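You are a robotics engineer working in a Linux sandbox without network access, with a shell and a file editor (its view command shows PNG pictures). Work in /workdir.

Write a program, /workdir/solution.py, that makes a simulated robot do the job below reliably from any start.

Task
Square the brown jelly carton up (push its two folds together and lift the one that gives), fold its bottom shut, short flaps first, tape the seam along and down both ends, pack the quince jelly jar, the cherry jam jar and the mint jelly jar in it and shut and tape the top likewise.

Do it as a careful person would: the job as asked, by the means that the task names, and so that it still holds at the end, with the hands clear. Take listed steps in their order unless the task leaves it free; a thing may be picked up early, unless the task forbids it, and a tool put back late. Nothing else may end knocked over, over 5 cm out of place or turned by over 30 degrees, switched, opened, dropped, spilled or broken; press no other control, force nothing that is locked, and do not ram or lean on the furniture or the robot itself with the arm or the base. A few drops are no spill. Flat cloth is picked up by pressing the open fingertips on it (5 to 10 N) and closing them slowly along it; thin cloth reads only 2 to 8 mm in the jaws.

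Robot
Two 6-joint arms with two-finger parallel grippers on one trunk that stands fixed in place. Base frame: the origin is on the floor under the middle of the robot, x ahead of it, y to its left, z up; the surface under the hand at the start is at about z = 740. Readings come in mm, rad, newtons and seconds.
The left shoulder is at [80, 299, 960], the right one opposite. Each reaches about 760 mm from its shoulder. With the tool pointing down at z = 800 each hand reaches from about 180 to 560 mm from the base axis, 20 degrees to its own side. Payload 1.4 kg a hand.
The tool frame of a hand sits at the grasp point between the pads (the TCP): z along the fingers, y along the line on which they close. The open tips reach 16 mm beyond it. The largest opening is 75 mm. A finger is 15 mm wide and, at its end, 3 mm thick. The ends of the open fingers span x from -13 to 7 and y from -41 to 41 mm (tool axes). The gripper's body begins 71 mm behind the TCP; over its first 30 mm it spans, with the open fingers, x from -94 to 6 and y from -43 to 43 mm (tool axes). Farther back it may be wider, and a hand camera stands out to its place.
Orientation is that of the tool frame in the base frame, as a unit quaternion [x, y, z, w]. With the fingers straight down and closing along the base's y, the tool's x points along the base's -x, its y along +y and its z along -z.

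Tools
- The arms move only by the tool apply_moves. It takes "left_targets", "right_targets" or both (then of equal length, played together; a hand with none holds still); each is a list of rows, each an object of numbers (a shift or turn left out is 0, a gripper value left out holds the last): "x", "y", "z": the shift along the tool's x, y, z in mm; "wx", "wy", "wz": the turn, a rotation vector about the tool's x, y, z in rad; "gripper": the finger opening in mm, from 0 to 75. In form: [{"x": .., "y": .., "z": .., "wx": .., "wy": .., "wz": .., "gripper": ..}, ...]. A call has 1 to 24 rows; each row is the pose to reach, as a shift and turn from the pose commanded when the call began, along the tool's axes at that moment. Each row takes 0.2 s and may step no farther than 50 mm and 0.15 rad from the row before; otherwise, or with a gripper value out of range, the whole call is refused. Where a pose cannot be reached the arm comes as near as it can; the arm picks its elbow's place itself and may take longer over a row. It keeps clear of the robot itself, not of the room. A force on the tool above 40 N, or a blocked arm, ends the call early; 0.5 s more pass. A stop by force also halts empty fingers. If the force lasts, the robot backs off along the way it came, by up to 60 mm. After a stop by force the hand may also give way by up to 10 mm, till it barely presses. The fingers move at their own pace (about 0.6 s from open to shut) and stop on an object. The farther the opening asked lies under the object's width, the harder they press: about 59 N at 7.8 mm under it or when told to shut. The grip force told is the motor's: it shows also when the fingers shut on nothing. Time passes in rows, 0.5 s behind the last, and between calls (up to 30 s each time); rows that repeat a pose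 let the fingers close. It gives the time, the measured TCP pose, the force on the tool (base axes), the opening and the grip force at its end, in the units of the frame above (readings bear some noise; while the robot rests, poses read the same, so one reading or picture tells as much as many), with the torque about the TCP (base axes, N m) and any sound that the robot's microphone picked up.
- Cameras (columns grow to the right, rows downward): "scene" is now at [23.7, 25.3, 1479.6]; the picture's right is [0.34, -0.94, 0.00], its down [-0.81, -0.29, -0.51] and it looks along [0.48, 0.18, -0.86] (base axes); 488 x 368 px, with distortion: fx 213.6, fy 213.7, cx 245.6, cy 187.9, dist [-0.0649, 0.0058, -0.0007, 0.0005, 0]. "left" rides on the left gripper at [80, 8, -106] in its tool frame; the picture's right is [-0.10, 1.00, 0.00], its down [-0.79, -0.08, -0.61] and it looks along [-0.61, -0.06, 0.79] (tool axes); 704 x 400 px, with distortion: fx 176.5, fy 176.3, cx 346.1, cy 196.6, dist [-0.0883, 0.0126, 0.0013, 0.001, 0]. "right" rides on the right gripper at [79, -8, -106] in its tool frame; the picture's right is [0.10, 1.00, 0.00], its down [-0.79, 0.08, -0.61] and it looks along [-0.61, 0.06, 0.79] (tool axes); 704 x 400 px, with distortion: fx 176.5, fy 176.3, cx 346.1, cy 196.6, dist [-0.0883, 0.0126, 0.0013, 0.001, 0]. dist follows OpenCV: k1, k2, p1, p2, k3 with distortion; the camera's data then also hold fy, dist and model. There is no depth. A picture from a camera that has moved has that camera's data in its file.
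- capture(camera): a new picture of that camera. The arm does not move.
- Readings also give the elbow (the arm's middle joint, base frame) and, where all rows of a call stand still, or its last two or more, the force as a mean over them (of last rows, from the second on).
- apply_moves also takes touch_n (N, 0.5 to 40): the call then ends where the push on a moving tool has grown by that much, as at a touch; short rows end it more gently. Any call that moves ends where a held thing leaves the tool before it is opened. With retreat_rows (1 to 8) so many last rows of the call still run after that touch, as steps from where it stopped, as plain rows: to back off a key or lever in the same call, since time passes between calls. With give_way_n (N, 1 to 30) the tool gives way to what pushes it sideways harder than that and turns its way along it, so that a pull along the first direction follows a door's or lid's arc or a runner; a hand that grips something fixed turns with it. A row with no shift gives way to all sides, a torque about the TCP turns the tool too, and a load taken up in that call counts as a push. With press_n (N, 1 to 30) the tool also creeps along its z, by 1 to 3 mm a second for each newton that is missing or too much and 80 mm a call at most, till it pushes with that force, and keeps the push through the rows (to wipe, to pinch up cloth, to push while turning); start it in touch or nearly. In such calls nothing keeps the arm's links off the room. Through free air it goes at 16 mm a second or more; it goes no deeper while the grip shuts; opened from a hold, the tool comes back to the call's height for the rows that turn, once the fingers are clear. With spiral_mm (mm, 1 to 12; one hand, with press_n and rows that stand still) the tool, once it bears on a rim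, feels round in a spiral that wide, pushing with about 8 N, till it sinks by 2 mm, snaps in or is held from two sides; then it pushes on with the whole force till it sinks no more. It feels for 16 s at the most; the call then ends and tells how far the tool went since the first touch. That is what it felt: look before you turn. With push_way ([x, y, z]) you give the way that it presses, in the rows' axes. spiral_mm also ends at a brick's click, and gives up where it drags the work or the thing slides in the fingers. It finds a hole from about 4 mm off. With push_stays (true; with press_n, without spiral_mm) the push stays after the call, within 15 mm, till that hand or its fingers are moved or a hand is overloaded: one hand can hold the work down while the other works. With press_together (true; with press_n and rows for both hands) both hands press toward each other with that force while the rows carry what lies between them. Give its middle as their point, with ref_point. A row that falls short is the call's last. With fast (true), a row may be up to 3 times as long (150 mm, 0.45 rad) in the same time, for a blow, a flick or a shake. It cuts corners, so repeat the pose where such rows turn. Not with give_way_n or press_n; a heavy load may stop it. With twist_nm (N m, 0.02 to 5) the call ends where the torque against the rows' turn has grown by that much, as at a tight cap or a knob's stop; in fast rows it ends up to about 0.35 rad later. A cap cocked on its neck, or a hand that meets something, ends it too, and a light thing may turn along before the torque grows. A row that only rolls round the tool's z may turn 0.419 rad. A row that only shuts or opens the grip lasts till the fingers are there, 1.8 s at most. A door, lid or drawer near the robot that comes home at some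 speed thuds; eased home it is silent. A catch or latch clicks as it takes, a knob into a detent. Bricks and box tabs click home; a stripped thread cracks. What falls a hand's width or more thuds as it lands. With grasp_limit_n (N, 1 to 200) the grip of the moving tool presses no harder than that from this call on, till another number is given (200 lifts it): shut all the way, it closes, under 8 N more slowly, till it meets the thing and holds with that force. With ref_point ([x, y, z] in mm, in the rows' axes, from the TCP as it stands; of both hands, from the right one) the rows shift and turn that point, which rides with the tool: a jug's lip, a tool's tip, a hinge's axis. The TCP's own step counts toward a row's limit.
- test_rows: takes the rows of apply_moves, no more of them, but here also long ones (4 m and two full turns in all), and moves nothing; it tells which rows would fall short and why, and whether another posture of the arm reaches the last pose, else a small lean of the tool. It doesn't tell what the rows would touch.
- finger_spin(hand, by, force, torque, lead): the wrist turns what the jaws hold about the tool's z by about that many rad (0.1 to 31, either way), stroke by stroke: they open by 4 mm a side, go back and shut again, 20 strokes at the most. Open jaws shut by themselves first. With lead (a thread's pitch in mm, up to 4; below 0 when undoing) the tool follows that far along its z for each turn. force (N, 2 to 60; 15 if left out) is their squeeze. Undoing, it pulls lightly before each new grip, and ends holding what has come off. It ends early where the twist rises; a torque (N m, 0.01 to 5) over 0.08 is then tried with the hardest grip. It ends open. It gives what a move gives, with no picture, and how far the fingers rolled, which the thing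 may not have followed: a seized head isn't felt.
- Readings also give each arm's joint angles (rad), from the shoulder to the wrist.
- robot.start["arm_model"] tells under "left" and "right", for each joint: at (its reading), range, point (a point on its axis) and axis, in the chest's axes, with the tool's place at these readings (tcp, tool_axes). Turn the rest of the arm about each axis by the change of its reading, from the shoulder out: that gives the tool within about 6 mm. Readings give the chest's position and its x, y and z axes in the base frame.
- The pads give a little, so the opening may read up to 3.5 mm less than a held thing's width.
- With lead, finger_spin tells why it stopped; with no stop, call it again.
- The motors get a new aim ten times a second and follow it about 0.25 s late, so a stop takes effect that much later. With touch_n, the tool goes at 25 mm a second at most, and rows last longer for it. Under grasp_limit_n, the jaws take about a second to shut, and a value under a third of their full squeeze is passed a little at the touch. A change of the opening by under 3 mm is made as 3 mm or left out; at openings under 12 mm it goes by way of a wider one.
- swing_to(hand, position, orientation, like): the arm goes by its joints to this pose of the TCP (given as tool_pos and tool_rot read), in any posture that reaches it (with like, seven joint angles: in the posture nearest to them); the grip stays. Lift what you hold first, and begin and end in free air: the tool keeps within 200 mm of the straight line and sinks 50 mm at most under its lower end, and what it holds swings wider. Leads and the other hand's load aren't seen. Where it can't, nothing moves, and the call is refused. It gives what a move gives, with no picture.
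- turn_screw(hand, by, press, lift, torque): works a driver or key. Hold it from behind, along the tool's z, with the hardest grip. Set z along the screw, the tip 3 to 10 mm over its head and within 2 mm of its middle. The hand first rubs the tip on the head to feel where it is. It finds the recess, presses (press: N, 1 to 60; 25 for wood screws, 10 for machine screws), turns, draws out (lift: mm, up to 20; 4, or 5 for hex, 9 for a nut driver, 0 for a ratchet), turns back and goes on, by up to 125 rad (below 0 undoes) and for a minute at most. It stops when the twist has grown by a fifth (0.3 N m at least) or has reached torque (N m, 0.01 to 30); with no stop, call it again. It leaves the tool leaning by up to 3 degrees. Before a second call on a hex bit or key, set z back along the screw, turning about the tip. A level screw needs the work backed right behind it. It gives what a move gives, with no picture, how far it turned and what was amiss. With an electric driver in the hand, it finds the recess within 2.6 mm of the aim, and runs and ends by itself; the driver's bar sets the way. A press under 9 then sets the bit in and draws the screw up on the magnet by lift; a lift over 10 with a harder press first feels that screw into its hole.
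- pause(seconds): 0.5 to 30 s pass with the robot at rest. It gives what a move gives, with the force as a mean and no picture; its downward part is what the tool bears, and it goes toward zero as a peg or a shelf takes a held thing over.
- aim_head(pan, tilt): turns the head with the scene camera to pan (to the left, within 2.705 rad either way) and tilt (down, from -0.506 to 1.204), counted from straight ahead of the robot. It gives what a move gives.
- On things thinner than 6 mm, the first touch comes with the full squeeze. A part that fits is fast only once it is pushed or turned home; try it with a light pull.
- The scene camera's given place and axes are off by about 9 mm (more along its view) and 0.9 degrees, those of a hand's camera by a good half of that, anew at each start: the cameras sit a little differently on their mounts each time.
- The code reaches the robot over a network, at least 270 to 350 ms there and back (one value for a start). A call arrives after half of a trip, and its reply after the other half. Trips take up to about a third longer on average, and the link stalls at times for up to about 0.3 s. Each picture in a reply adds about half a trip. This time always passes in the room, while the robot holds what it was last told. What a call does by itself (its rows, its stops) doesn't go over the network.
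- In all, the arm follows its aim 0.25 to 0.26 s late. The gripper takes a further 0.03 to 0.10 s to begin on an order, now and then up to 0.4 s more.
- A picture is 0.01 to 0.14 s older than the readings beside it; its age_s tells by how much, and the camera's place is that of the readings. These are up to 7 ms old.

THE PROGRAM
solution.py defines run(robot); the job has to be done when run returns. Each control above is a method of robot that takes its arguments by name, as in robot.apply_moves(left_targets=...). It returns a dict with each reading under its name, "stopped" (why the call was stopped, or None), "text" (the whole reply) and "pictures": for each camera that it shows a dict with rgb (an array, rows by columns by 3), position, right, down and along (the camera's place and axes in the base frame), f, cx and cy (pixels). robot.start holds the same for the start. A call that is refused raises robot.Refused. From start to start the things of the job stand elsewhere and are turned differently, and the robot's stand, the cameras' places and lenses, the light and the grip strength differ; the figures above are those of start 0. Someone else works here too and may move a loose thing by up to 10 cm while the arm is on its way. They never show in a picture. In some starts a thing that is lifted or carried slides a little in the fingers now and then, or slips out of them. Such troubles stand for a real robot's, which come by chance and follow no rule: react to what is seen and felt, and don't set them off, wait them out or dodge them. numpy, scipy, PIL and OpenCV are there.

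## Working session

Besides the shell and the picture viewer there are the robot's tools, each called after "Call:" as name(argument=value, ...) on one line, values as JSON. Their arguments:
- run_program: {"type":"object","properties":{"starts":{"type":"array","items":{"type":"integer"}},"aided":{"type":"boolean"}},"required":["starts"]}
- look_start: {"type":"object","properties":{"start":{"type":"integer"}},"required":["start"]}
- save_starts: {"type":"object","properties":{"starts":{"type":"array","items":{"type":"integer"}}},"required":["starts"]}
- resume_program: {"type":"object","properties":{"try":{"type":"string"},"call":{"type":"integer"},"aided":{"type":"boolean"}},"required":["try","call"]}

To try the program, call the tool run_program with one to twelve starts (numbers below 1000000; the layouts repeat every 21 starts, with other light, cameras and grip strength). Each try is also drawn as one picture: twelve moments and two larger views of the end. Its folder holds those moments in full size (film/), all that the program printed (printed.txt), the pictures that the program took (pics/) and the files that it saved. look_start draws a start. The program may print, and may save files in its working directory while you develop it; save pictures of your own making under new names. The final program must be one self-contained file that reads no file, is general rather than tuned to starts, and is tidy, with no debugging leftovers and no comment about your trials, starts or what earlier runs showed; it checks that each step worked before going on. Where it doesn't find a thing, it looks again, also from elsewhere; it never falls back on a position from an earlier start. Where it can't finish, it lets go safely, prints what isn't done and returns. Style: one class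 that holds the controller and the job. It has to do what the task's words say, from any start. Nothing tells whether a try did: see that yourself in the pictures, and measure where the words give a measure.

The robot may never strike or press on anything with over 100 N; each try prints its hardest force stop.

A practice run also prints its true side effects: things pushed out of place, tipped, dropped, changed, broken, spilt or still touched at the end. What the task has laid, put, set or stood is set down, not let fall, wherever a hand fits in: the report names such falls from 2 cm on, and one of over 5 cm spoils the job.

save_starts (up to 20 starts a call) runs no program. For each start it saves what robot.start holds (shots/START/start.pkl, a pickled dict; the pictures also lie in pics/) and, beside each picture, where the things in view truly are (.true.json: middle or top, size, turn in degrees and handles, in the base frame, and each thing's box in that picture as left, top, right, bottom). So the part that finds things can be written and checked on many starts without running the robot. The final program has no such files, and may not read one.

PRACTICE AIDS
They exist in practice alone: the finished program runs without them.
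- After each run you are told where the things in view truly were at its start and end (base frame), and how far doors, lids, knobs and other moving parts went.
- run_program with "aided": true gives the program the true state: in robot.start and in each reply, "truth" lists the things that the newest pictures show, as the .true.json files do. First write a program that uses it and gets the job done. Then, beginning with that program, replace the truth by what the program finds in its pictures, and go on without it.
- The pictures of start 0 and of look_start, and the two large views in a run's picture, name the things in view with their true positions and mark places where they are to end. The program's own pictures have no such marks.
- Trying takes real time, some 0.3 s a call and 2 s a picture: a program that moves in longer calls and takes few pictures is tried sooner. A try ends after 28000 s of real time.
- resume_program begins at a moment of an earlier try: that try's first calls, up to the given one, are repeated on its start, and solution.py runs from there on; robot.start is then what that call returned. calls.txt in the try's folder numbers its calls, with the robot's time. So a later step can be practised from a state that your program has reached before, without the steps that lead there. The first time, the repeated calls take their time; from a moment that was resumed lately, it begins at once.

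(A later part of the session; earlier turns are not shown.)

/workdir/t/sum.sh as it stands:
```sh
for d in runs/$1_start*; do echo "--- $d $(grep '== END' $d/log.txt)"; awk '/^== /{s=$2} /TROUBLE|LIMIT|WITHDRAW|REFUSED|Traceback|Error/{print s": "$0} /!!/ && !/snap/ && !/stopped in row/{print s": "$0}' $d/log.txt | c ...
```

Call:
run_program(starts=[83,85,86,87,88,89,90,91,92,93,95,96], aided=true)

```text
start 83: the program ran to its end; ended at 1232 s after 605 calls; force stops 0; side effects: none; picture: runs/082_start83/film.png
truly, at the start (base frame, mm): quince jelly jar middle [413.0, 246.0, 776.0], turned 89.0 degrees; brown jelly carton inside top [442.0, 114.0, 818.0], turned -139.0 degrees; cherry jam jar middle [569.0, 252.0, 776.0], turned 93.0 degrees; mint jelly jar middle [303.0, -209.0, 776.0], turned 171.0 degrees; brown jelly carton back bottom flap middle [300.0, 48.0, 751.0], turned to 0.0 degrees (shut 90.0, open 0.0); brown jelly carton back wall middle [359.0, -18.0, 751.0], turned to 178.0 degrees (shut 90.0, open 0.0); brown jelly carton front bottom flap middle [413.0, 147.0, 742.0], turned to 0.0 degrees (shut 90.0, open 0.0); brown jelly carton left bottom flap middle [442.0, 167.0, 748.0], turned to 0.0 degrees (shut 90.0, open 0.0); brown jelly carton back top flap middle [417.0, -85.0, 751.0], turned to 0.0 degrees (shut 90.0, open 0.0); brown jelly carton left wall middle [498.0, 104.0, 748.0], turned to 2.0 degrees (shut 90.0, open 0.0); brown jelly carton left top flap middle [554.0, 40.0, 748.0], turned to 0.0 degrees (shut 90.0, open 0.0)
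truly, at the end (base frame, mm): brown jelly carton middle [402.0, -67.0, 792.0], turned 146.0 degrees; blue tape gun middle [529.0, -403.0, 769.0], turned 11.0 degrees; brown jelly carton right wall middle [350.0, 62.0, 792.0], turned to 87.4 degrees (shut 90.0, open 0.0); brown jelly carton right top flap middle [383.0, 42.0, 839.0], turned to 90.0 degrees (shut 90.0, open 0.0)
truly, parts that move: brown jelly carton back bottom flap turns from 90 (shut) to 0 (open) degrees: 0 at the start, 0 to 90.4 on the way, 90 at the end; brown jelly carton back wall turns from 90 (shut) to 0 (open) degrees: 178 at the start, 45 to 178 on the way, 92.6 at the end; brown jelly carton front bottom flap turns from 90 (shut) to 0 (open) degrees: 0 at the start, 0 to 90.3 on the way, 90 at the end; brown jelly carton left bottom flap turns from 90 (shut) to 0 (open) degrees: 0 at the start, 0 to 153 on the way, 89.7 at the end; brown jelly carton back top flap turns from 90 (shut) to 0 (open) degrees: 0 at the start, -1 to 90.3 on the way, 90.3 at the end; brown jelly carton left wall turns from 90 (shut) to 0 (open) degrees: 2 at the start, 2 to 135 on the way, 87.4 at the end; brown jelly carton left top flap turns from 90 (shut) to 0 (open) degrees: 0 at the start, 0 to 159.5 on the way, 95.4 at the end; brown jelly carton front top flap turns from 90 (shut) to 0 (open) degrees: 0 at the start, -4.2 to 90.4 on the way, 90.2 at the end

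start 85: the program ran to its end; ended at 1224 s after 623 calls; force stops 0; side effects: none; picture: runs/082_start85/film.png
truly, at the start (base frame, mm): brown jelly carton middle [520.0, -138.0, 742.0], turned -90.0 degrees; quince jelly jar middle [481.0, 163.0, 776.0], turned 170.0 degrees; brown jelly carton inside top [476.0, -138.0, 818.0], turned -90.0 degrees; cherry jam jar middle [571.0, 134.0, 776.0], turned -19.0 degrees; mint jelly jar middle [349.0, -183.0, 776.0], turned -81.0 degrees; brown jelly carton front bottom flap middle [431.0, -138.0, 742.0], turned to 0.0 degrees (shut 90.0, open 0.0); brown jelly carton left bottom flap middle [435.0, -103.0, 748.0], turned to 0.0 degrees (shut 90.0, open 0.0); brown jelly carton back bottom flap middle [432.0, -288.0, 751.0], turned to 0.0 degrees (shut 90.0, open 0.0); brown jelly carton left wall middle [520.0, -102.0, 748.0], turned to 2.0 degrees (shut 90.0, open 0.0); brown jelly carton back wall middle [521.0, -287.0, 751.0], turned to 178.0 degrees (shut 90.0, open 0.0); brown jelly carton left top flap middle [605.0, -102.0, 748.0], turned to 0.0 degrees (shut 90.0, open 0.0); brown jelly carton back top flap middle [610.0, -287.0, 751.0], turned to 0.0 degrees (shut 90.0, open 0.0)
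truly, at the end (base frame, mm): brown jelly carton middle [404.0, -62.0, 792.0], turned 147.0 degrees; blue tape gun middle [586.0, -558.0, 769.0], turned 9.0 degrees; brown jelly carton right wall middle [349.0, 66.0, 792.0], turned to 87.4 degrees (shut 90.0, open 0.0); brown jelly carton right top flap middle [382.0, 46.0, 839.0], turned to 90.0 degrees (shut 90.0, open 0.0)
truly, parts that move: brown jelly carton front bottom flap turns from 90 (shut) to 0 (open) degrees: 0 at the start, -1.1 to 90.4 on the way, 90 at the end; brown jelly carton left bottom flap turns from 90 (shut) to 0 (open) degrees: 0 at the start, 0 to 155.2 on the way, 89.7 at the end; brown jelly carton back bottom flap turns from 90 (shut) to 0 (open) degrees: 0 at the start, -1.4 to 90.4 on the way, 90 at the end; brown jelly carton left wall turns from 90 (shut) to 0 (open) degrees: 2 at the start, 2 to 135 on the way, 87.4 at the end; brown jelly carton back wall turns from 90 (shut) to 0 (open) degrees: 178 at the start, 45 to 178 on the way, 92.6 at the end; brown jelly carton left top flap turns from 90 (shut) to 0 (open) degrees: 0 at the start, 0 to 159.4 on the way, 95.3 at the end; brown jelly carton back top flap turns from 90 (shut) to 0 (open) degrees: 0 at the start, -0.3 to 90.3 on the way, 90.3 at the end; brown jelly carton front top flap turns from 90 (shut) to 0 (open) degrees: 0 at the start, -3.7 to 90.4 on the way, 90.2 at the end

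start 86: the program ran to its end; ended at 1181 s after 562 calls; force stops 0; side effects: none; picture: runs/082_start86/film.png
truly, at the start (base frame, mm): quince jelly jar middle [328.0, 112.0, 776.0], turned 173.0 degrees; brown jelly carton inside top [431.0, 179.0, 818.0], turned -62.0 degrees; cherry jam jar middle [430.0, 440.0, 776.0], turned 23.0 degrees; mint jelly jar middle [641.0, -50.0, 776.0], turned -101.0 degrees; brown jelly carton left bottom flap middle [379.0, 192.0, 748.0], turned to 0.0 degrees (shut 90.0, open 0.0); brown jelly carton left wall middle [455.0, 231.0, 748.0], turned to 2.0 degrees (shut 90.0, open 0.0); brown jelly carton front bottom flap middle [392.0, 159.0, 742.0], turned to 0.0 degrees (shut 90.0, open 0.0); brown jelly carton back bottom flap middle [462.0, 26.0, 751.0], turned to 0.0 degrees (shut 90.0, open 0.0); brown jelly carton left top flap middle [530.0, 270.0, 748.0], turned to 0.0 degrees (shut 90.0, open 0.0); brown jelly carton front top flap middle [550.0, 241.0, 742.0], turned to 0.0 degrees (shut 90.0, open 0.0); brown jelly carton back wall middle [540.0, 67.0, 751.0], turned to 178.0 degrees (shut 90.0, open 0.0); brown jelly carton back top flap middle [619.0, 108.0, 751.0], turned to 0.0 degrees (shut 90.0, open 0.0)
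truly, at the end (base frame, mm): brown jelly carton middle [415.0, -57.0, 792.0], turned 149.0 degrees; brown jelly carton right wall middle [357.0, 69.0, 792.0], turned to 87.4 degrees (shut 90.0, open 0.0); brown jelly carton right top flap middle [390.0, 50.0, 839.0], turned to 90.0 degrees (shut 90.0, open 0.0)
truly, parts that move: brown jelly carton left bottom flap turns from 90 (shut) to 0 (open) degrees: 0 at the start, 0 to 153.5 on the way, 89.7 at the end; brown jelly carton left wall turns from 90 (shut) to 0 (open) degrees: 2 at the start, 2 to 135 on the way, 87.4 at the end; brown jelly carton front bottom flap turns from 90 (shut) to 0 (open) degrees: 0 at the start, 0 to 90.4 on the way, 90 at the end; brown jelly carton back bottom flap turns from 90 (shut) to 0 (open) degrees: 0 at the start, 0 to 90.4 on the way, 90 at the end; brown jelly carton left top flap turns from 90 (shut) to 0 (open) degrees: 0 at the start, 0 to 160 on the way, 95.7 at the end; brown jelly carton front top flap turns from 90 (shut) to 0 (open) degrees: 0 at the start, -3.9 to 90.5 on the way, 90.2 at the end; brown jelly carton back wall turns from 90 (shut) to 0 (open) degrees: 178 at the start, 45 to 178 on the way, 92.6 at the end; brown jelly carton back top flap turns from 90 (shut) to 0 (open) degrees: 0 at the start, -1.1 to 90.3 on the way, 90.3 at the end

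start 87: the program ran to its end; ended at 1259 s after 655 calls; force stops 0; side effects: none; picture: runs/082_start87/film.png
truly, at the start (base frame, mm): quince jelly jar middle [329.0, -117.0, 776.0], turned -61.0 degrees; brown jelly carton inside top [461.0, -137.0, 818.0], turned -83.0 degrees; cherry jam jar middle [556.0, 61.0, 776.0], turned -54.0 degrees; mint jelly jar middle [435.0, -468.0, 776.0], turned -85.0 degrees; brown jelly carton back bottom flap middle [436.0, -292.0, 751.0], turned to 0.0 degrees (shut 90.0, open 0.0); brown jelly carton front bottom flap middle [417.0, -143.0, 742.0], turned to 0.0 degrees (shut 90.0, open 0.0); brown jelly carton left bottom flap middle [416.0, -108.0, 748.0], turned to 0.0 degrees (shut 90.0, open 0.0); brown jelly carton back wall middle [524.0, -280.0, 751.0], turned to 178.0 degrees (shut 90.0, open 0.0); brown jelly carton left wall middle [501.0, -97.0, 748.0], turned to 2.0 degrees (shut 90.0, open 0.0); brown jelly carton back top flap middle [612.0, -269.0, 751.0], turned to 0.0 degrees (shut 90.0, open 0.0); brown jelly carton left top flap middle [585.0, -86.0, 748.0], turned to 0.0 degrees (shut 90.0, open 0.0)
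truly, at the end (base frame, mm): brown jelly carton middle [407.0, -51.0, 792.0], turned 147.0 degrees; blue tape gun middle [536.0, -611.0, 769.0], turned 11.0 degrees; brown jelly carton right wall middle [352.0, 75.0, 792.0], turned to 87.4 degrees (shut 90.0, open 0.0); brown jelly carton right top flap middle [385.0, 56.0, 839.0], turned to 90.0 degrees (shut 90.0, open 0.0)
truly, parts that move: brown jelly carton back bottom flap turns from 90 (shut) to 0 (open) degrees: 0 at the start, 0 to 90.4 on the way, 90 at the end; brown jelly carton front bottom flap turns from 90 (shut) to 0 (open) degrees: 0 at the start, 0 to 90.4 on the way, 90 at the end; brown jelly carton left bottom flap turns from 90 (shut) to 0 (open) degrees: 0 at the start, 0 to 157.2 on the way, 90.6 at the end; brown jelly carton back wall turns from 90 (shut) to 0 (open) degrees: 178 at the start, 45 to 178 on the way, 92.6 at the end; brown jelly carton left wall turns from 90 (shut) to 0 (open) degrees: 2 at the start, 2 to 135 on the way, 87.4 at the end; brown jelly carton back top flap turns from 90 (shut) to 0 (open) degrees: 0 at the start, -0.6 to 90.3 on the way, 90.3 at the end; brown jelly carton left top flap turns from 90 (shut) to 0 (open) degrees: 0 at the start, 0 to 159 on the way, 95 at the end; brown jelly carton front top flap turns from 90 (shut) to 0 (open) degrees: 0 at the start, -4 to 90.4 on the way, 90.3 at the end

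start 88: the program ran to its end; ended at 1148 s after 561 calls; force stops 0; side effects: none; picture: runs/082_start88/film.png
truly, at the start (base frame, mm): quince jelly jar middle [346.0, 211.0, 776.0], turned 163.0 degrees; brown jelly carton inside top [494.0, 168.0, 818.0], turned -124.0 degrees; cherry jam jar middle [486.0, 344.0, 776.0], turned 60.0 degrees; mint jelly jar middle [514.0, -170.0, 776.0], turned -66.0 degrees; brown jelly carton back bottom flap middle [373.0, 69.0, 751.0], turned to 0.0 degrees (shut 90.0, open 0.0); brown jelly carton back wall middle [446.0, 19.0, 751.0], turned to 178.0 degrees (shut 90.0, open 0.0); brown jelly carton front bottom flap middle [457.0, 193.0, 742.0], turned to 0.0 degrees (shut 90.0, open 0.0); brown jelly carton left bottom flap middle [480.0, 219.0, 748.0], turned to 0.0 degrees (shut 90.0, open 0.0); brown jelly carton back top flap middle [520.0, -31.0, 751.0], turned to 0.0 degrees (shut 90.0, open 0.0); brown jelly carton left wall middle [550.0, 172.0, 748.0], turned to 2.0 degrees (shut 90.0, open 0.0); brown jelly carton left top flap middle [621.0, 124.0, 748.0], turned to 0.0 degrees (shut 90.0, open 0.0)
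truly, at the end (base frame, mm): brown jelly carton middle [414.0, -62.0, 792.0], turned 147.0 degrees; blue tape gun middle [588.0, -308.0, 769.0], turned 10.0 degrees; brown jelly carton right wall middle [358.0, 65.0, 792.0], turned to 87.5 degrees (shut 90.0, open 0.0); brown jelly carton right top flap middle [391.0, 46.0, 839.0], turned to 90.0 degrees (shut 90.0, open 0.0)
truly, parts that move: brown jelly carton back bottom flap turns from 90 (shut) to 0 (open) degrees: 0 at the start, 0 to 90.4 on the way, 90 at the end; brown jelly carton back wall turns from 90 (shut) to 0 (open) degrees: 178 at the start, 45 to 178 on the way, 92.5 at the end; brown jelly carton front bottom flap turns from 90 (shut) to 0 (open) degrees: 0 at the start, 0 to 90.4 on the way, 90 at the end; brown jelly carton left bottom flap turns from 90 (shut) to 0 (open) degrees: 0 at the start, 0 to 156.3 on the way, 90.2 at the end; brown jelly carton back top flap turns from 90 (shut) to 0 (open) degrees: 0 at the start, -1 to 90.3 on the way, 90.3 at the end; brown jelly carton left wall turns from 90 (shut) to 0 (open) degrees: 2 at the start, 2 to 135 on the way, 87.4 at the end; brown jelly carton left top flap turns from 90 (shut) to 0 (open) degrees: 0 at the start, 0 to 159.3 on the way, 95.2 at the end; brown jelly carton front top flap turns from 90 (shut) to 0 (open) degrees: 0 at the start, -3.8 to 90.4 on the way, 90.3 at the end

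start 89: the program ran to its end; ended at 1275 s after 639 calls; force stops 0; side effects: none; picture: runs/082_start89/film.png
truly, at the start (base frame, mm): quince jelly jar middle [434.0, 376.0, 776.0], turned 106.0 degrees; brown jelly carton inside top [440.0, 136.0, 818.0], turned -110.0 degrees; cherry jam jar middle [568.0, 309.0, 776.0], turned 116.0 degrees; mint jelly jar middle [321.0, -145.0, 776.0], turned 28.0 degrees; brown jelly carton back bottom flap middle [346.0, 11.0, 751.0], turned to 0.0 degrees (shut 90.0, open 0.0); brown jelly carton back wall middle [429.0, -20.0, 751.0], turned to 178.0 degrees (shut 90.0, open 0.0); brown jelly carton left bottom flap middle [414.0, 183.0, 748.0], turned to 0.0 degrees (shut 90.0, open 0.0); brown jelly carton front bottom flap middle [398.0, 152.0, 742.0], turned to 0.0 degrees (shut 90.0, open 0.0); brown jelly carton back top flap middle [512.0, -51.0, 751.0], turned to 0.0 degrees (shut 90.0, open 0.0); brown jelly carton left wall middle [494.0, 154.0, 748.0], turned to 2.0 degrees (shut 90.0, open 0.0); brown jelly carton left top flap middle [573.0, 124.0, 748.0], turned to 0.0 degrees (shut 90.0, open 0.0)
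truly, at the end (base frame, mm): brown jelly carton middle [418.0, -62.0, 792.0], turned 147.0 degrees; blue tape gun middle [545.0, -362.0, 769.0], turned 12.0 degrees; brown jelly carton right wall middle [363.0, 65.0, 792.0], turned to 87.4 degrees (shut 90.0, open 0.0); brown jelly carton right top flap middle [395.0, 45.0, 839.0], turned to 90.0 degrees (shut 90.0, open 0.0)
truly, parts that move: brown jelly carton back bottom flap turns from 90 (shut) to 0 (open) degrees: 0 at the start, 0 to 90.4 on the way, 90 at the end; brown jelly carton back wall turns from 90 (shut) to 0 (open) degrees: 178 at the start, 45 to 178 on the way, 92.6 at the end; brown jelly carton left bottom flap turns from 90 (shut) to 0 (open) degrees: 0 at the start, 0 to 156.3 on the way, 90.1 at the end; brown jelly carton front bottom flap turns from 90 (shut) to 0 (open) degrees: 0 at the start, 0 to 90.4 on the way, 90 at the end; brown jelly carton back top flap turns from 90 (shut) to 0 (open) degrees: 0 at the start, -0.9 to 90.3 on the way, 90.3 at the end; brown jelly carton left wall turns from 90 (shut) to 0 (open) degrees: 2 at the start, 2 to 135 on the way, 87.4 at the end; brown jelly carton left top flap turns from 90 (shut) to 0 (open) degrees: 0 at the start, 0 to 158.5 on the way, 94.7 at the end; brown jelly carton front top flap turns from 90 (shut) to 0 (open) degrees: 0 at the start, -3.4 to 90.4 on the way, 90.3 at the end

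start 90: the program ran to its end; ended at 1661 s after 824 calls; force stops 0; side effects: none; picture: runs/082_start90/film.png
truly, at the start (base frame, mm): quince jelly jar middle [517.0, 249.0, 776.0], turned 7.0 degrees; brown jelly carton inside top [435.0, 36.0, 818.0], turned -104.0 degrees; cherry jam jar middle [635.0, -6.0, 776.0], turned -33.0 degrees; mint jelly jar middle [336.0, -267.0, 776.0], turned -78.0 degrees; brown jelly carton back bottom flap middle [356.0, -99.0, 751.0], turned to 0.0 degrees (shut 90.0, open 0.0); brown jelly carton back wall middle [442.0, -121.0, 751.0], turned to 178.0 degrees (shut 90.0, open 0.0); brown jelly carton front bottom flap middle [392.0, 46.0, 742.0], turned to 0.0 degrees (shut 90.0, open 0.0); brown jelly carton back top flap middle [528.0, -142.0, 751.0], turned to 0.0 degrees (shut 90.0, open 0.0); brown jelly carton left bottom flap middle [404.0, 80.0, 748.0], turned to 0.0 degrees (shut 90.0, open 0.0); brown jelly carton left wall middle [487.0, 59.0, 748.0], turned to 2.0 degrees (shut 90.0, open 0.0); brown jelly carton left top flap middle [569.0, 38.0, 748.0], turned to 0.0 degrees (shut 90.0, open 0.0); blue tape gun middle [539.0, -406.0, 769.0], turned 10.0 degrees
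truly, at the end (base frame, mm): brown jelly carton middle [416.0, -59.0, 792.0], turned 147.0 degrees; blue tape gun middle [536.0, -405.0, 769.0], turned 11.0 degrees; brown jelly carton right wall middle [362.0, 68.0, 792.0], turned to 87.4 degrees (shut 90.0, open 0.0); brown jelly carton right top flap middle [395.0, 49.0, 839.0], turned to 90.0 degrees (shut 90.0, open 0.0)
truly, parts that move: brown jelly carton back bottom flap turns from 90 (shut) to 0 (open) degrees: 0 at the start, 0 to 90.4 on the way, 90 at the end; brown jelly carton back wall turns from 90 (shut) to 0 (open) degrees: 178 at the start, 45 to 178 on the way, 92.6 at the end; brown jelly carton front bottom flap turns from 90 (shut) to 0 (open) degrees: 0 at the start, 0 to 90.4 on the way, 90 at the end; brown jelly carton back top flap turns from 90 (shut) to 0 (open) degrees: 0 at the start, -1.3 to 90.3 on the way, 90.3 at the end; brown jelly carton left bottom flap turns from 90 (shut) to 0 (open) degrees: 0 at the start, 0 to 156.9 on the way, 90.5 at the end; brown jelly carton left wall turns from 90 (shut) to 0 (open) degrees: 2 at the start, 2 to 135 on the way, 87.4 at the end; brown jelly carton left top flap turns from 90 (shut) to 0 (open) degrees: 0 at the start, 0 to 159.2 on the way, 95.2 at the end; brown jelly carton front top flap turns from 90 (shut) to 0 (open) degrees: 0 at the start, -4.3 to 90.4 on the way, 90.2 at the end

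start 91: the program ran to its end; ended at 1134 s after 551 calls; force stops 0; side effects: none; picture: runs/082_start91/film.png
truly, at the start (base frame, mm): quince jelly jar middle [488.0, 300.0, 776.0], turned 70.0 degrees; brown jelly carton inside top [430.0, 1.0, 818.0], turned -58.0 degrees; cherry jam jar middle [666.0, 246.0, 776.0], turned 106.0 degrees; mint jelly jar middle [383.0, -269.0, 776.0], turned 15.0 degrees; brown jelly carton front bottom flap middle [393.0, -22.0, 742.0], turned to 0.0 degrees (shut 90.0, open 0.0); brown jelly carton left bottom flap middle [378.0, 10.0, 748.0], turned to 0.0 degrees (shut 90.0, open 0.0); brown jelly carton back bottom flap middle [472.0, -149.0, 751.0], turned to 0.0 degrees (shut 90.0, open 0.0); brown jelly carton left wall middle [450.0, 55.0, 748.0], turned to 2.0 degrees (shut 90.0, open 0.0); brown jelly carton back wall middle [547.0, -103.0, 751.0], turned to 178.0 degrees (shut 90.0, open 0.0); brown jelly carton left top flap middle [522.0, 99.0, 748.0], turned to 0.0 degrees (shut 90.0, open 0.0); brown jelly carton back top flap middle [623.0, -56.0, 751.0], turned to 0.0 degrees (shut 90.0, open 0.0); blue tape gun middle [539.0, -406.0, 769.0], turned 10.0 degrees
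truly, at the end (base frame, mm): brown jelly carton middle [407.0, -55.0, 792.0], turned 147.0 degrees; blue tape gun middle [540.0, -408.0, 769.0], turned 10.0 degrees; brown jelly carton right wall middle [352.0, 73.0, 792.0], turned to 87.4 degrees (shut 90.0, open 0.0); brown jelly carton right top flap middle [385.0, 53.0, 839.0], turned to 90.0 degrees (shut 90.0, open 0.0)
truly, parts that move: brown jelly carton front bottom flap turns from 90 (shut) to 0 (open) degrees: 0 at the start, 0 to 90.4 on the way, 90 at the end; brown jelly carton left bottom flap turns from 90 (shut) to 0 (open) degrees: 0 at the start, 0 to 155.4 on the way, 89.8 at the end; brown jelly carton back bottom flap turns from 90 (shut) to 0 (open) degrees: 0 at the start, 0 to 90.4 on the way, 90 at the end; brown jelly carton left wall turns from 90 (shut) to 0 (open) degrees: 2 at the start, 2 to 135 on the way, 87.4 at the end; brown jelly carton back wall turns from 90 (shut) to 0 (open) degrees: 178 at the start, 45 to 178 on the way, 92.6 at the end; brown jelly carton left top flap turns from 90 (shut) to 0 (open) degrees: 0 at the start, 0 to 159.2 on the way, 95.1 at the end; brown jelly carton back top flap turns from 90 (shut) to 0 (open) degrees: 0 at the start, -1.3 to 90.3 on the way, 90.3 at the end; brown jelly carton front top flap turns from 90 (shut) to 0 (open) degrees: 0 at the start, -3.6 to 90.4 on the way, 90.3 at the end

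start 92: the program ran to its end; ended at 1240 s after 609 calls; force stops 0; side effects: none; picture: runs/082_start92/film.png
truly, at the start (base frame, mm): quince jelly jar middle [499.0, 202.0, 776.0], turned 34.0 degrees; brown jelly carton inside top [414.0, -8.0, 818.0], turned -112.0 degrees; cherry jam jar middle [639.0, 112.0, 776.0], turned 85.0 degrees; mint jelly jar middle [588.0, -303.0, 776.0], turned -22.0 degrees; brown jelly carton back bottom flap middle [318.0, -131.0, 751.0], turned to 0.0 degrees (shut 90.0, open 0.0); brown jelly carton back wall middle [401.0, -164.0, 751.0], turned to 178.0 degrees (shut 90.0, open 0.0); brown jelly carton front bottom flap middle [373.0, 8.0, 742.0], turned to 0.0 degrees (shut 90.0, open 0.0); brown jelly carton back top flap middle [483.0, -196.0, 751.0], turned to 0.0 degrees (shut 90.0, open 0.0); brown jelly carton left bottom flap middle [390.0, 40.0, 748.0], turned to 0.0 degrees (shut 90.0, open 0.0); brown jelly carton left wall middle [469.0, 9.0, 748.0], turned to 2.0 degrees (shut 90.0, open 0.0); brown jelly carton front top flap middle [538.0, -57.0, 742.0], turned to 0.0 degrees (shut 90.0, open 0.0); brown jelly carton left top flap middle [548.0, -23.0, 748.0], turned to 0.0 degrees (shut 90.0, open 0.0)
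truly, at the end (base frame, mm): brown jelly carton middle [417.0, -55.0, 792.0], turned 148.0 degrees; blue tape gun middle [529.0, -506.0, 769.0], turned 10.0 degrees; brown jelly carton right wall middle [361.0, 71.0, 792.0], turned to 87.4 degrees (shut 90.0, open 0.0); brown jelly carton right top flap middle [394.0, 52.0, 839.0], turned to 90.0 degrees (shut 90.0, open 0.0)
truly, parts that move: brown jelly carton back bottom flap turns from 90 (shut) to 0 (open) degrees: 0 at the start, 0 to 90.4 on the way, 90 at the end; brown jelly carton back wall turns from 90 (shut) to 0 (open) degrees: 178 at the start, 45 to 178 on the way, 92.6 at the end; brown jelly carton front bottom flap turns from 90 (shut) to 0 (open) degrees: 0 at the start, 0 to 90.4 on the way, 90 at the end; brown jelly carton back top flap turns from 90 (shut) to 0 (open) degrees: 0 at the start, -0.6 to 90.3 on the way, 90.3 at the end; brown jelly carton left bottom flap turns from 90 (shut) to 0 (open) degrees: 0 at the start, 0 to 157.9 on the way, 91.2 at the end; brown jelly carton left wall turns from 90 (shut) to 0 (open) degrees: 2 at the start, 2 to 135 on the way, 87.4 at the end; brown jelly carton front top flap turns from 90 (shut) to 0 (open) degrees: 0 at the start, -4.8 to 90.4 on the way, 90.2 at the end; brown jelly carton left top flap turns from 90 (shut) to 0 (open) degrees: 0 at the start, 0 to 159.9 on the way, 95.6 at the end

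start 93: the program ran to its end; ended at 1201 s after 617 calls; force stops 0; side effects: none; picture: runs/082_start93/film.png
truly, at the start (base frame, mm): quince jelly jar middle [501.0, 48.0, 776.0], turned 147.0 degrees; brown jelly carton inside top [521.0, -200.0, 818.0], turned -127.0 degrees; cherry jam jar middle [308.0, -180.0, 776.0], turned -93.0 degrees; mint jelly jar middle [299.0, -549.0, 776.0], turned -31.0 degrees; brown jelly carton back bottom flap middle [395.0, -293.0, 751.0], turned to 0.0 degrees (shut 90.0, open 0.0); brown jelly carton back wall middle [465.0, -347.0, 751.0], turned to 178.0 degrees (shut 90.0, open 0.0); brown jelly carton front bottom flap middle [486.0, -173.0, 742.0], turned to 0.0 degrees (shut 90.0, open 0.0); brown jelly carton left bottom flap middle [510.0, -148.0, 748.0], turned to 0.0 degrees (shut 90.0, open 0.0); brown jelly carton back top flap middle [536.0, -400.0, 751.0], turned to 0.0 degrees (shut 90.0, open 0.0); brown jelly carton left wall middle [578.0, -199.0, 748.0], turned to 2.0 degrees (shut 90.0, open 0.0)
truly, at the end (base frame, mm): brown jelly carton middle [422.0, -66.0, 792.0], turned 147.0 degrees; brown jelly carton right wall middle [368.0, 61.0, 792.0], turned to 87.4 degrees (shut 90.0, open 0.0); brown jelly carton right top flap middle [401.0, 41.0, 839.0], turned to 90.0 degrees (shut 90.0, open 0.0); blue tape gun middle [536.0, -710.0, 769.0], turned 9.0 degrees
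truly, parts that move: brown jelly carton back bottom flap turns from 90 (shut) to 0 (open) degrees: 0 at the start, 0 to 90.4 on the way, 90 at the end; brown jelly carton back wall turns from 90 (shut) to 0 (open) degrees: 178 at the start, 45 to 178 on the way, 92.6 at the end; brown jelly carton front bottom flap turns from 90 (shut) to 0 (open) degrees: 0 at the start, 0 to 90.4 on the way, 90.1 at the end; brown jelly carton left bottom flap turns from 90 (shut) to 0 (open) degrees: 0 at the start, 0 to 156.9 on the way, 90.4 at the end; brown jelly carton back top flap turns from 90 (shut) to 0 (open) degrees: 0 at the start, -0.6 to 90.3 on the way, 90.3 at the end; brown jelly carton left wall turns from 90 (shut) to 0 (open) degrees: 2 at the start, 2 to 135 on the way, 87.4 at the end; brown jelly carton left top flap turns from 90 (shut) to 0 (open) degrees: 0 at the start, 0 to 159.3 on the way, 95.2 at the end; brown jelly carton front top flap turns from 90 (shut) to 0 (open) degrees: 0 at the start, -3.5 to 90.4 on the way, 90.2 at the end

start 95: the program ran to its end; ended at 1274 s after 629 calls; force stops 0; side effects: none; picture: runs/082_start95/film.png
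truly, at the start (base frame, mm): quince jelly jar middle [514.0, -2.0, 776.0], turned -115.0 degrees; brown jelly carton inside top [548.0, -180.0, 818.0], turned -152.0 degrees; cherry jam jar middle [689.0, -18.0, 776.0], turned 92.0 degrees; mint jelly jar middle [401.0, -95.0, 776.0], turned -78.0 degrees; brown jelly carton back bottom flap middle [395.0, -210.0, 751.0], turned to 0.0 degrees (shut 90.0, open 0.0); brown jelly carton right bottom flap middle [366.0, -230.0, 744.0], turned to -0.0 degrees (shut 90.0, open 0.0); brown jelly carton back wall middle [436.0, -289.0, 751.0], turned to 178.0 degrees (shut 90.0, open 0.0); brown jelly carton back top flap middle [478.0, -368.0, 751.0], turned to 0.0 degrees (shut 90.0, open 0.0); brown jelly carton front bottom flap middle [528.0, -141.0, 742.0], turned to 0.0 degrees (shut 90.0, open 0.0); brown jelly carton left bottom flap middle [561.0, -128.0, 748.0], turned to 0.0 degrees (shut 90.0, open 0.0); brown jelly carton left wall middle [600.0, -203.0, 748.0], turned to 2.0 degrees (shut 90.0, open 0.0); blue tape gun middle [306.0, -527.0, 769.0], turned -35.0 degrees; brown jelly carton left top flap middle [640.0, -278.0, 748.0], turned to 0.0 degrees (shut 90.0, open 0.0)
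truly, at the end (base frame, mm): brown jelly carton middle [442.0, -80.0, 792.0], turned 146.0 degrees; blue tape gun middle [308.0, -528.0, 769.0], turned -34.0 degrees; brown jelly carton right wall middle [389.0, 48.0, 792.0], turned to 87.4 degrees (shut 90.0, open 0.0); brown jelly carton right top flap middle [421.0, 28.0, 839.0], turned to 90.0 degrees (shut 90.0, open 0.0)
truly, parts that move: brown jelly carton back bottom flap turns from 90 (shut) to 0 (open) degrees: 0 at the start, 0 to 90.4 on the way, 90 at the end; brown jelly carton right bottom flap turns from 90 (shut) to 0 (open) degrees: -0 at the start, -0 to 154 on the way, 89.7 at the end; brown jelly carton back wall turns from 90 (shut) to 0 (open) degrees: 178 at the start, 45 to 178 on the way, 92.6 at the end; brown jelly carton back top flap turns from 90 (shut) to 0 (open) degrees: 0 at the start, -1.1 to 90.3 on the way, 90.3 at the end; brown jelly carton front bottom flap turns from 90 (shut) to 0 (open) degrees: 0 at the start, 0 to 90.4 on the way, 90 at the end; brown jelly carton left bottom flap turns from 90 (shut) to 0 (open) degrees: 0 at the start, 0 to 156.8 on the way, 90.4 at the end; brown jelly carton left wall turns from 90 (shut) to 0 (open) degrees: 2 at the start, 2 to 135 on the way, 87.4 at the end; brown jelly carton left top flap turns from 90 (shut) to 0 (open) degrees: 0 at the start, 0 to 158.7 on the way, 94.9 at the end

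start 96: the program ran to its end; ended at 1223 s after 611 calls; force stops 0; side effects: none; picture: runs/082_start96/film.png
truly, at the start (base frame, mm): quince jelly jar middle [760.0, 237.0, 776.0], turned -120.0 degrees; brown jelly carton inside top [537.0, 10.0, 818.0], turned 163.0 degrees; cherry jam jar middle [544.0, 261.0, 776.0], turned -121.0 degrees; mint jelly jar middle [490.0, -302.0, 776.0], turned 164.0 degrees; brown jelly carton back top flap middle [355.0, -74.0, 751.0], turned to 0.0 degrees (shut 90.0, open 0.0); brown jelly carton right top flap middle [322.0, -60.0, 744.0], turned to -0.0 degrees (shut 90.0, open 0.0); brown jelly carton back wall middle [380.0, 11.0, 751.0], turned to 178.0 degrees (shut 90.0, open 0.0); brown jelly carton right wall middle [347.0, 22.0, 744.0], turned to 2.0 degrees (shut 90.0, open 0.0); brown jelly carton front top flap middle [498.0, -117.0, 742.0], turned to 0.0 degrees (shut 90.0, open 0.0); brown jelly carton left top flap middle [533.0, -124.0, 748.0], turned to 0.0 degrees (shut 90.0, open 0.0); brown jelly carton back bottom flap middle [406.0, 96.0, 751.0], turned to 0.0 degrees (shut 90.0, open 0.0); brown jelly carton right bottom flap middle [372.0, 103.0, 744.0], turned to -0.0 degrees (shut 90.0, open 0.0); brown jelly carton left wall middle [557.0, -43.0, 748.0], turned to 2.0 degrees (shut 90.0, open 0.0); brown jelly carton front bottom flap middle [550.0, 53.0, 742.0], turned to 0.0 degrees (shut 90.0, open 0.0); brown jelly carton left bottom flap middle [582.0, 39.0, 748.0], turned to 0.0 degrees (shut 90.0, open 0.0)
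truly, at the end (base frame, mm): brown jelly carton middle [412.0, -60.0, 792.0], turned 147.0 degrees; blue tape gun middle [581.0, -457.0, 769.0], turned 11.0 degrees; brown jelly carton right wall middle [358.0, 68.0, 792.0], turned to 87.4 degrees (shut 90.0, open 0.0); brown jelly carton right top flap middle [390.0, 48.0, 839.0], turned to 90.0 degrees (shut 90.0, open 0.0)
truly, parts that move: brown jelly carton back top flap turns from 90 (shut) to 0 (open) degrees: 0 at the start, -1 to 90.3 on the way, 90.3 at the end; brown jelly carton right top flap turns from 90 (shut) to 0 (open) degrees: -0 at the start, -0 to 104.2 on the way, 90 at the end; brown jelly carton back wall turns from 90 (shut) to 0 (open) degrees: 178 at the start, 45 to 178 on the way, 92.6 at the end; brown jelly carton right wall turns from 90 (shut) to 0 (open) degrees: 2 at the start, 2 to 135 on the way, 87.4 at the end; brown jelly carton front top flap turns from 90 (shut) to 0 (open) degrees: 0 at the start, -3.9 to 90.4 on the way, 90.2 at the end; brown jelly carton left top flap turns from 90 (shut) to 0 (open) degrees: 0 at the start, 0 to 159.3 on the way, 95.2 at the end; brown jelly carton back bottom flap turns from 90 (shut) to 0 (open) degrees: 0 at the start, 0 to 90.4 on the way, 90 at the end; brown jelly carton right bottom flap turns from 90 (shut) to 0 (open) degrees: -0 at the start, -0 to 156 on the way, 89.7 at the end
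```

```bash
cd /workdir && bash t/sum.sh 082 190 9; grep -h "gun \[" runs/082_start86/log.txt | cut -c1-150; grep -c "Not done" runs/082_start*/printed.txt
```

```text
--- runs/082_start83 == END call 605 t=1232
    flaps [94. 94.] flaps [94. 88.] hub_shift [-0.8 0.1 2.3] taped 1.0 taped 1.0 taped 1.0 flaps [60. 96.] flaps [86. 82.] hub_shift [ 2.1 -0.1 1.9] taped 1.0 taped 1.0 taped 1.0
--- runs/082_start85 == END call 623 t=1224
    flaps [ 94. 100.] flaps [86. 90.] hub_shift [0.8 1.2 4.5] taped 1.0 taped 1.0 taped 1.0 flaps [64. 94.] flaps [88. 84.] hub_shift [-1.8 0.8 2.7] taped 1.0 taped 1.0 taped 1.0
--- runs/082_start86 == END call 562 t=1180
    flaps [94. 96.] flaps [82. 90.] hub_shift [ 1. 0.8 -2.6] taped 1.0 taped 1.0 taped 1.0 flaps [60. 96.] flaps [88. 82.] hub_shift [2.8 0.7 1. ] taped 1.0 taped 1.0 taped 1.0
--- runs/082_start87 == END call 655 t=1258
    flaps [92. 98.] flaps [82. 88.] hub_shift [ 7.5 -0.3 -0.3] taped 1.0 taped 1.0 taped 1.0 flaps [60. 94.] flaps [88. 84.] hub_shift [ 3. -0.2 -6.3] taped 1.0 taped 1.0 taped 1.0
--- runs/082_start88 == END call 561 t=1147
    flaps [92. 92.] flaps [82. 88.] hub_shift [ 6.2 0.7 -6.1] taped 1.0 taped 1.0 taped 1.0 flaps [60. 96.] flaps [86. 84.] hub_shift [0.7 0.8 0.7] taped 1.0 taped 1.0 taped 1.0
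--- runs/082_start89 == END call 639 t=1274
4: TROUBLE #111 stopped in row 5 (left hand): the held thing left the tool; the commanded pose is now the measured one ['slide:1538', 'take_stock:1359', 'clear_jars:1467', 'shift_jar:1420', 
    flaps [ 94. 108.] flaps [96. 88.] hub_shift [ 1. -1. 1.] taped 1.0 taped 1.0 taped 1.0 flaps [62. 94.] flaps [86. 88.] hub_shift [ 2. -1.4 -0.5] taped 1.0 taped 1.0 taped 1.0
--- runs/082_start90 == END call 824 t=1660
4: TROUBLE #110 the jar is not where it was ['slide:1538', 'take_stock:1359', 'clear_jars:1467', 'shift_jar:1419', 'take_jar:1392']
10: TROUBLE #357 stopped in row 3 (right hand): the held thing left the tool; the commanded pose is now the measured one ['seal:1952', 'tape:1982', 'take_gun:1912', 'pick:2172', 'pick:1084',
10:    !! #409 apply_moves None ['the left forearm leant on something, up to 8 N']
10:    !! #410 apply_moves None ['right hand out of reach, approached as far as the arm can: row 5 (row 5: the arm would meet the other arm; short by 4.0 mm and 0.017 rad)', 'the left forear
10: TROUBLE #410 a pose was out of reach ['seal:1952', 'tape:2000', 'run:1974', 'follow:962', 'move:959', 'play:2186', 'play:943']
10:    !! #411 pause None ['the left forearm leant on something, up to 6 N']
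10:    !! #412 apply_moves None ['right hand out of reach, approached as far as the arm can: row 1 (row 1: the arm would meet the other arm; short by 9.0 mm and 0.017 rad)', 'the left forear
10:   LIMIT -0.05 left 3 [477.1 115.6 975.8]
10:    !! #413 apply_moves None ['the left forearm leant on something, up to 7 N']
    flaps [100. 98.] flaps [82. 88.] flaps [50. 54.] flaps [82. 94.] hub_shift [0.8 0.2 4.4] flaps [74. 82.] flaps [74. 84.] hub_shift [ 7.2 0.2 -5.8] flaps [74. 82.] flaps [74. 84.] hub_shift [0.5 0. 1.1] taped 1.0 taped 1.0 taped 1.0 flaps [62. 92.] flaps [88. 86.] hub_shift [0.8 0.4 3.7] taped 1.0 taped 1.0 taped 1.0
--- runs/082_start91 == END call 551 t=1134
    flaps [96. 96.] flaps [82. 88.] hub_shift [ 1. 0.4 -0.8] taped 1.0 taped 1.0 taped 1.0 flaps [60. 92.] flaps [86. 82.] hub_shift [ 1.1 0.3 -1. ] taped 1.0 taped 1.0
--- runs/082_start92 == END call 609 t=1240
4: TROUBLE #96 the grip missed ['slide:1538', 'take_stock:1359', 'clear_jars:1467', 'shift_jar:1419', 'take_jar:1393', 'pick:2172', 'pick:1081']
    flaps [92. 92.] flaps [80. 84.] hub_shift [-0.2 1.1 -1. ] taped 1.0 taped 1.0 taped 1.0 flaps [60. 94.] flaps [86. 82.] hub_shift [0.9 1.1 4.1] taped 1.0 taped 1.0 taped 1.0
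--- runs/082_start93 == END call 617 t=1201
    flaps [94. 84.] flaps [84. 88.] hub_shift [ 2.1 -0.2 -0.9] taped 1.0 taped 1.0 taped 1.0 flaps [60. 96.] flaps [86. 82.] hub_shift [ 1.6 -0.5 1.9] taped 1.0 taped 1.0 taped 1.0
--- runs/082_start95 == END call 629 t=1274
8:   LIMIT -0.06 right 3 [ 419.1 -154.4  909.6]
11:   LIMIT -0.10 right 3 [ 449.7 -120.2  930.1]
    flaps [92. 92.] flaps [86. 90.] hub_shift [0.4 2. 1.2] taped 1.0 taped 1.0 taped 1.0 flaps [62. 94.] flaps [90. 84.] hub_shift [1.9 1.4 0.6] taped 1.0 taped 1.0 taped 1.0
--- runs/082_start96 == END call 611 t=1222
    flaps [94. 94.] flaps [96. 90.] hub_shift [3.2 0.6 0.2] taped 1.0 taped 1.0 taped 1.0 flaps [60. 98.] flaps [88. 80.] hub_shift [2. 1.7 1.3] taped 1.0 taped 1.0 taped 1.0
  #60 gun [799. -52. 769.] 56 1 | mint[641 -50 776]
  #73 gun [ 748. -106.  769.] 27 1 | mint[641 -50 776]
  #159 gun [ 620. -259.  769.] 60 1 | mint[433 536 776]
  #343 gun [ 619. -264.  769.] 60 1 | mint[433 536 776]
  #546 gun [ 619. -259.  769.] 61 1 | 
  #562 gun [775. -52. 769.] 39 1 | 
runs/082_start83/printed.txt:0
runs/082_start85/printed.txt:0
runs/082_start86/printed.txt:0
runs/082_start87/printed.txt:0
runs/082_start88/printed.txt:0
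runs/082_start89/printed.txt:0
runs/082_start90/printed.txt:0
runs/082_start91/printed.txt:0
runs/082_start92/printed.txt:0
runs/082_start93/printed.txt:0
runs/082_start95/printed.txt:0
runs/082_start96/printed.txt:0
```

View /workdir/runs/082_start86/film.png

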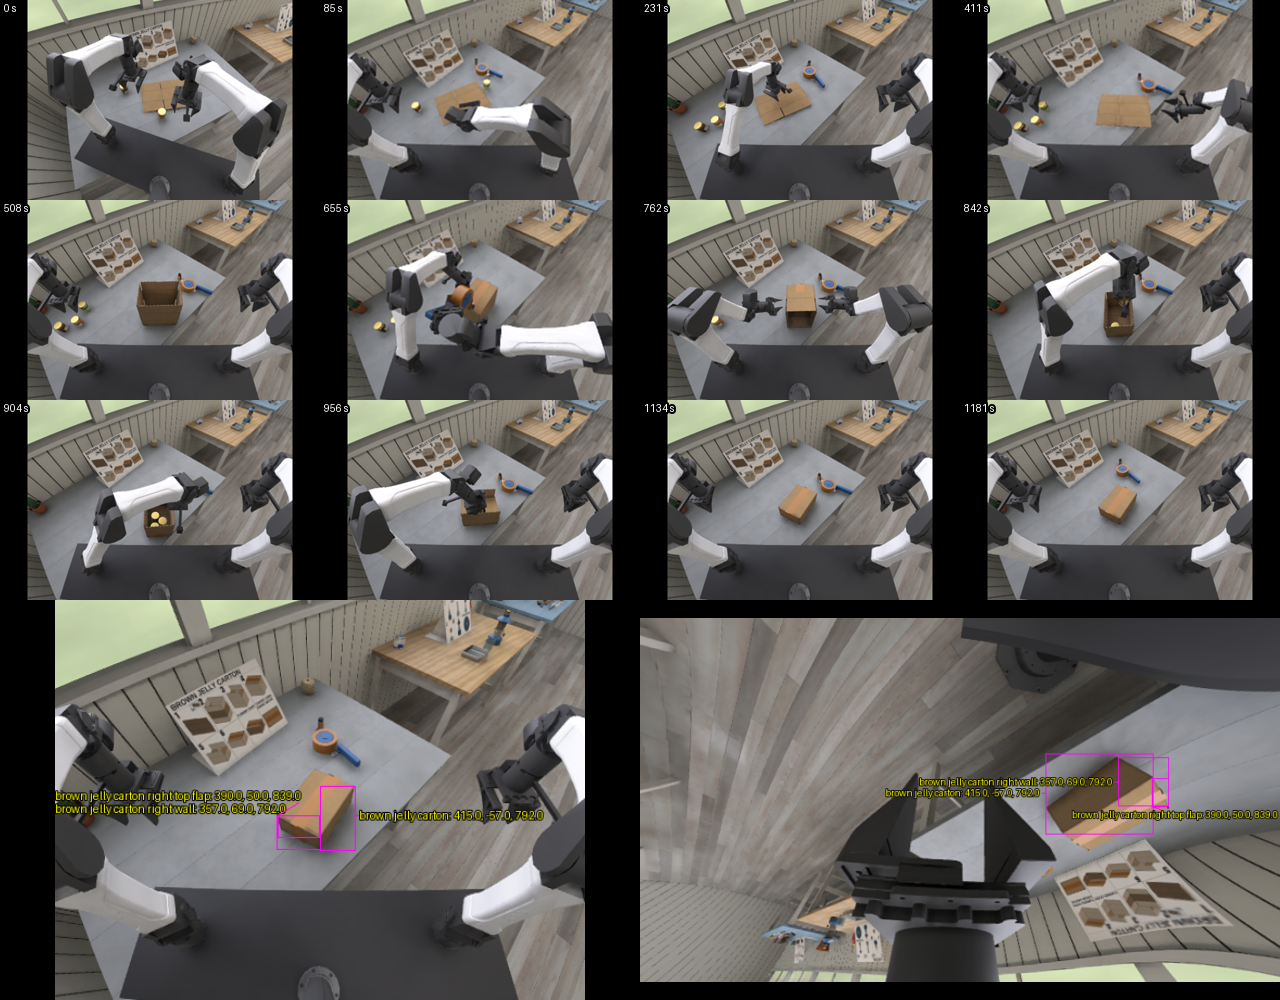

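```bash
cd /workdir && awk '/^== 10/,/^== 11/' runs/082_start90/log.txt | sed 's/ true \(\[[^]]*\] [-0-9.]*\).*/ T \1/' | cut -c1-190 | awk '/#3[5-9]|#4[01]|hub|flaps/' | head -80
```

```text
  flaps [82. 88.] T [446.6   8.9 866.4] 150.4
    #350 r [ 457. -580.  860.] lag [1. 2. 3.] T [446.6   8.8 866.4] 150.4
  #352 pick right [ 477.6 -565.8  764. ] z [0.24, 0.24, -0.94] | quin[345 544 776] cher[466 522 776] mint[ 243 -543  776] blue[ 503 -521  769]y44
    #353 r [ 465. -578.  813.] lag [ 1. -1.  6.] T [446.6   8.8 866.4] 150.4
    #354 r [ 465. -578.  813.] lag [-0.  1.  2.] T [446.6   8.8 866.4] 150.4
    #355 r [ 478. -566.  764.] lag [-1.  1.  2.] T [446.6   8.8 866.4] 150.4
    #356 r [ 478. -566.  764.] lag [-1.  1. -2.] T [446.6   8.7 866.3] 150.4
   !! #357 apply_moves stopped in row 3 (right hand): the held thing left the tool; the commanded pose is now the measured one ['stopped in row 3 (right hand): the held thing left the tool; 
TROUBLE #357 stopped in row 3 (right hand): the held thing left the tool; the commanded pose is now the measured one ['seal:1952', 'tape:1982', 'take_gun:1912', 'pick:2172', 'pick:1084', 'fo
    #359 l [403.  36. 944.] lag [ 0.  0. -0.] r [ 484. -563.  807.] lag [0. 1. 0.] T [452.6   1.7 866.3] 149.3
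    #360 l [ 391.   59. 1067.] lag [ -5.   2. -11.] T [438.6  10.4 866.3] 143.6
    #361 r [ 470. -577.  933.] lag [1. 1. 1.] T [438.6  10.4 866.3] 143.6
    #362 l [ 280.  430. 1000.] lag [-8.  3.  9.] T [438.5  10.8 866.2] 143.6
    #364 r [ 280. -430. 1000.] lag [ 1. -1. -0.] T [438.4  10.5 866.1] 143.6
  #366 measure scene 0.89 stilted [435.4  10.  143.4  92.9] | T [438.4  10.5 866.1] 143.6
  flaps [50. 54.] T [438.4  10.5 866.1] 143.6
    #367 l [441.  97. 994.] lag [ 1.  1. -0.] T [438.9  10.3 866.3] 143.7
    #368 r [360. -39. 994.] lag [ 2. -1. -3.] T [438.9  10.3 866.3] 143.7
    #370 l [428.  79. 971.] lag [-0.  1. -2.] r [374. -20. 972.] lag [-2. -2. -3.] T [438.9  10.3 866.3] 143.7
    #371 l [426.  77. 968.] lag [-0.  0. -2.] r [375. -18. 970.] lag [-3. -2. -2.] T [438.9  10.3 866.3] 143.7
    #372 l [426.  77. 968.] lag [-1.  1. -2.] r [375. -18. 970.] lag [-3. -2. -2.] T [438.9  10.3 866.3] 143.7
    #373 l [426.  77. 968.] lag [-1.  1. -2.] r [375. -18. 970.] lag [-3. -2. -2.] T [438.9  10.3 866.3] 143.7
    #374 l [426.  77. 968.] lag [-1.  1. -2.] r [375. -18. 970.] lag [-3. -2. -2.] T [438.9  10.3 866.3] 143.7
    #375 l [426.  77. 968.] lag [-1.  1. -2.] r [375. -18. 970.] lag [-3. -2. -2.] T [438.9  10.3 866.3] 143.7
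    #376 l [424.  73. 963.] lag [-30. -11. -13.] r [380. -11. 963.] lag [ -2.  -2. -13.] T [434.8   7.6 866.3] 145.6
    #377 l [420.  67. 954.] lag [-12.   4. -13.] r [384.  -5. 954.] lag [ -4.  -4. -13.] T [435.1   7.5 866.3] 145.4
    #378 l [417.  62. 944.] lag [-6.  3. -6.] r [387.  -1. 944.] lag [-2. -2. -7.] T [435.1   7.5 866.3] 145.4
    #379 l [415.  60. 935.] lag [-1.  3. -0.] r [389.   1. 935.] lag [-0. -1. -3.] T [435.1   7.5 866.3] 145.4
    #380 l [415.  59. 930.] lag [-1.  2.  4.] r [390.   2. 930.] lag [-0. -1.  3.] T [435.1   7.5 866.3] 145.4
    #381 l [388.  50. 935.] lag [-1.  3. -0.] T [435.1   7.5 866.3] 145.4
    #382 r [ 311. -103. 1035.] lag [ 1.  2. -4.] T [435.1   7.5 866.3] 145.4
    #383 l [390.  45. 939.] lag [ 0. -0. -2.] T [435.1   7.5 866.3] 145.4
  flaps [82. 94.] T [435.1   7.5 866.3] 145.4
    #386 r [ 464. -586.  860.] lag [0. 2. 3.] T [435.1   7.5 866.3] 145.4
  #388 pick right [ 480.2 -569.3  764. ] z [0.23, 0.26, -0.94] | quin[345 544 776] cher[466 522 776] mint[ 243 -543  776] blue[ 503 -523  769]y48
    #389 r [ 468. -583.  813.] lag [-1. -1.  4.] T [435.1   7.5 866.3] 145.4
    #390 r [ 468. -583.  813.] lag [1. 0. 1.] T [435.1   7.5 866.3] 145.4
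    #391 r [ 480. -569.  764.] lag [-0.  1.  2.] T [435.1   7.5 866.3] 145.4
    #392 r [ 480. -569.  764.] lag [-1.  0.  1.] T [435.1   7.5 866.3] 145.4
    #393 r [ 480. -569.  799.] lag [ 2. -0. -2.] T [435.1   7.5 866.3] 145.4
    #395 r [ 621. -121. 1062.] lag [ 1. -2. -1.] T [435.1   7.5 866.3] 145.4
  hub_shift [0.8 0.2 4.4]
    #398 r [ 618. -110. 1056.] lag [-1. -3.  8.] T [435.1   7.5 866.3] 145.4
    #399 r [ 611. -105. 1056.] lag [ 1. -1. -2.] T [435.1   7.5 866.3] 145.4
    #400 r [ 602.  -98. 1058.] lag [ 1. -0. -1.] T [435.1   7.5 866.3] 145.4
    #401 r [ 595.  -94. 1057.] lag [1. 1. 2.] T [435.1   7.5 866.3] 145.4
    #402 r [ 586.  -88. 1124.] lag [-1. -1.  7.] T [435.1   7.5 866.3] 145.4
    #404 r [ 492.  -19. 1125.] lag [ 5. -2. -1.] T [435.1   7.5 866.3] 145.4
    #406 l [458.  80. 932.] lag [-2. -1.  4.] T [434.8   7.5 866.3] 145.5
   !! #409 apply_moves None ['the left forearm leant on something, up to 8 N']
   !! #410 apply_moves None ['right hand out of reach, approached as far as the arm can: row 5 (row 5: the arm would meet the other arm; short by 4.0 mm and 0.017 rad)', 'the left forearm le
TROUBLE #410 a pose was out of reach ['seal:1952', 'tape:2000', 'run:1974', 'follow:962', 'move:959', 'play:2186', 'play:943']
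   !! #411 pause None ['the left forearm leant on something, up to 6 N']
   !! #412 apply_moves None ['right hand out of reach, approached as far as the arm can: row 1 (row 1: the arm would meet the other arm; short by 9.0 mm and 0.017 rad)', 'the left forearm le
   !! #413 apply_moves None ['the left forearm leant on something, up to 7 N']
    #413 l [468. 119. 977.] lag [  4.   1. -37.] T [436.3  20.5 866.3] 146.8
    #414 l [ 280.  430. 1000.] lag [-3.  7. 12.] T [436.3  20.5 866.3] 146.8
   !! #416 apply_moves None ['heard: snap']
    #418 r [ 480. -569.  799.] lag [ 69.  84. -18.] T [436.   21.1 866.2] 146.9
  #418 release right [ 480.2 -569.3  764. ] width 21.9
    #419 r [ 480. -569.  778.] lag [ 70.  85. -16.] T [436.   21.1 866.2] 146.9
  flaps [74. 82.] T [436.   20.8 866.2] 146.8
  flaps [74. 84.] T [436.1  20.8 866.3] 146.9
  hub_shift [ 7.2  0.2 -5.8]
  flaps [74. 82.] T [436.   20.8 866.2] 146.8
  flaps [74. 84.] T [436.1  20.8 866.3] 146.9
  hub_shift [0.5 0.  1.1]
```

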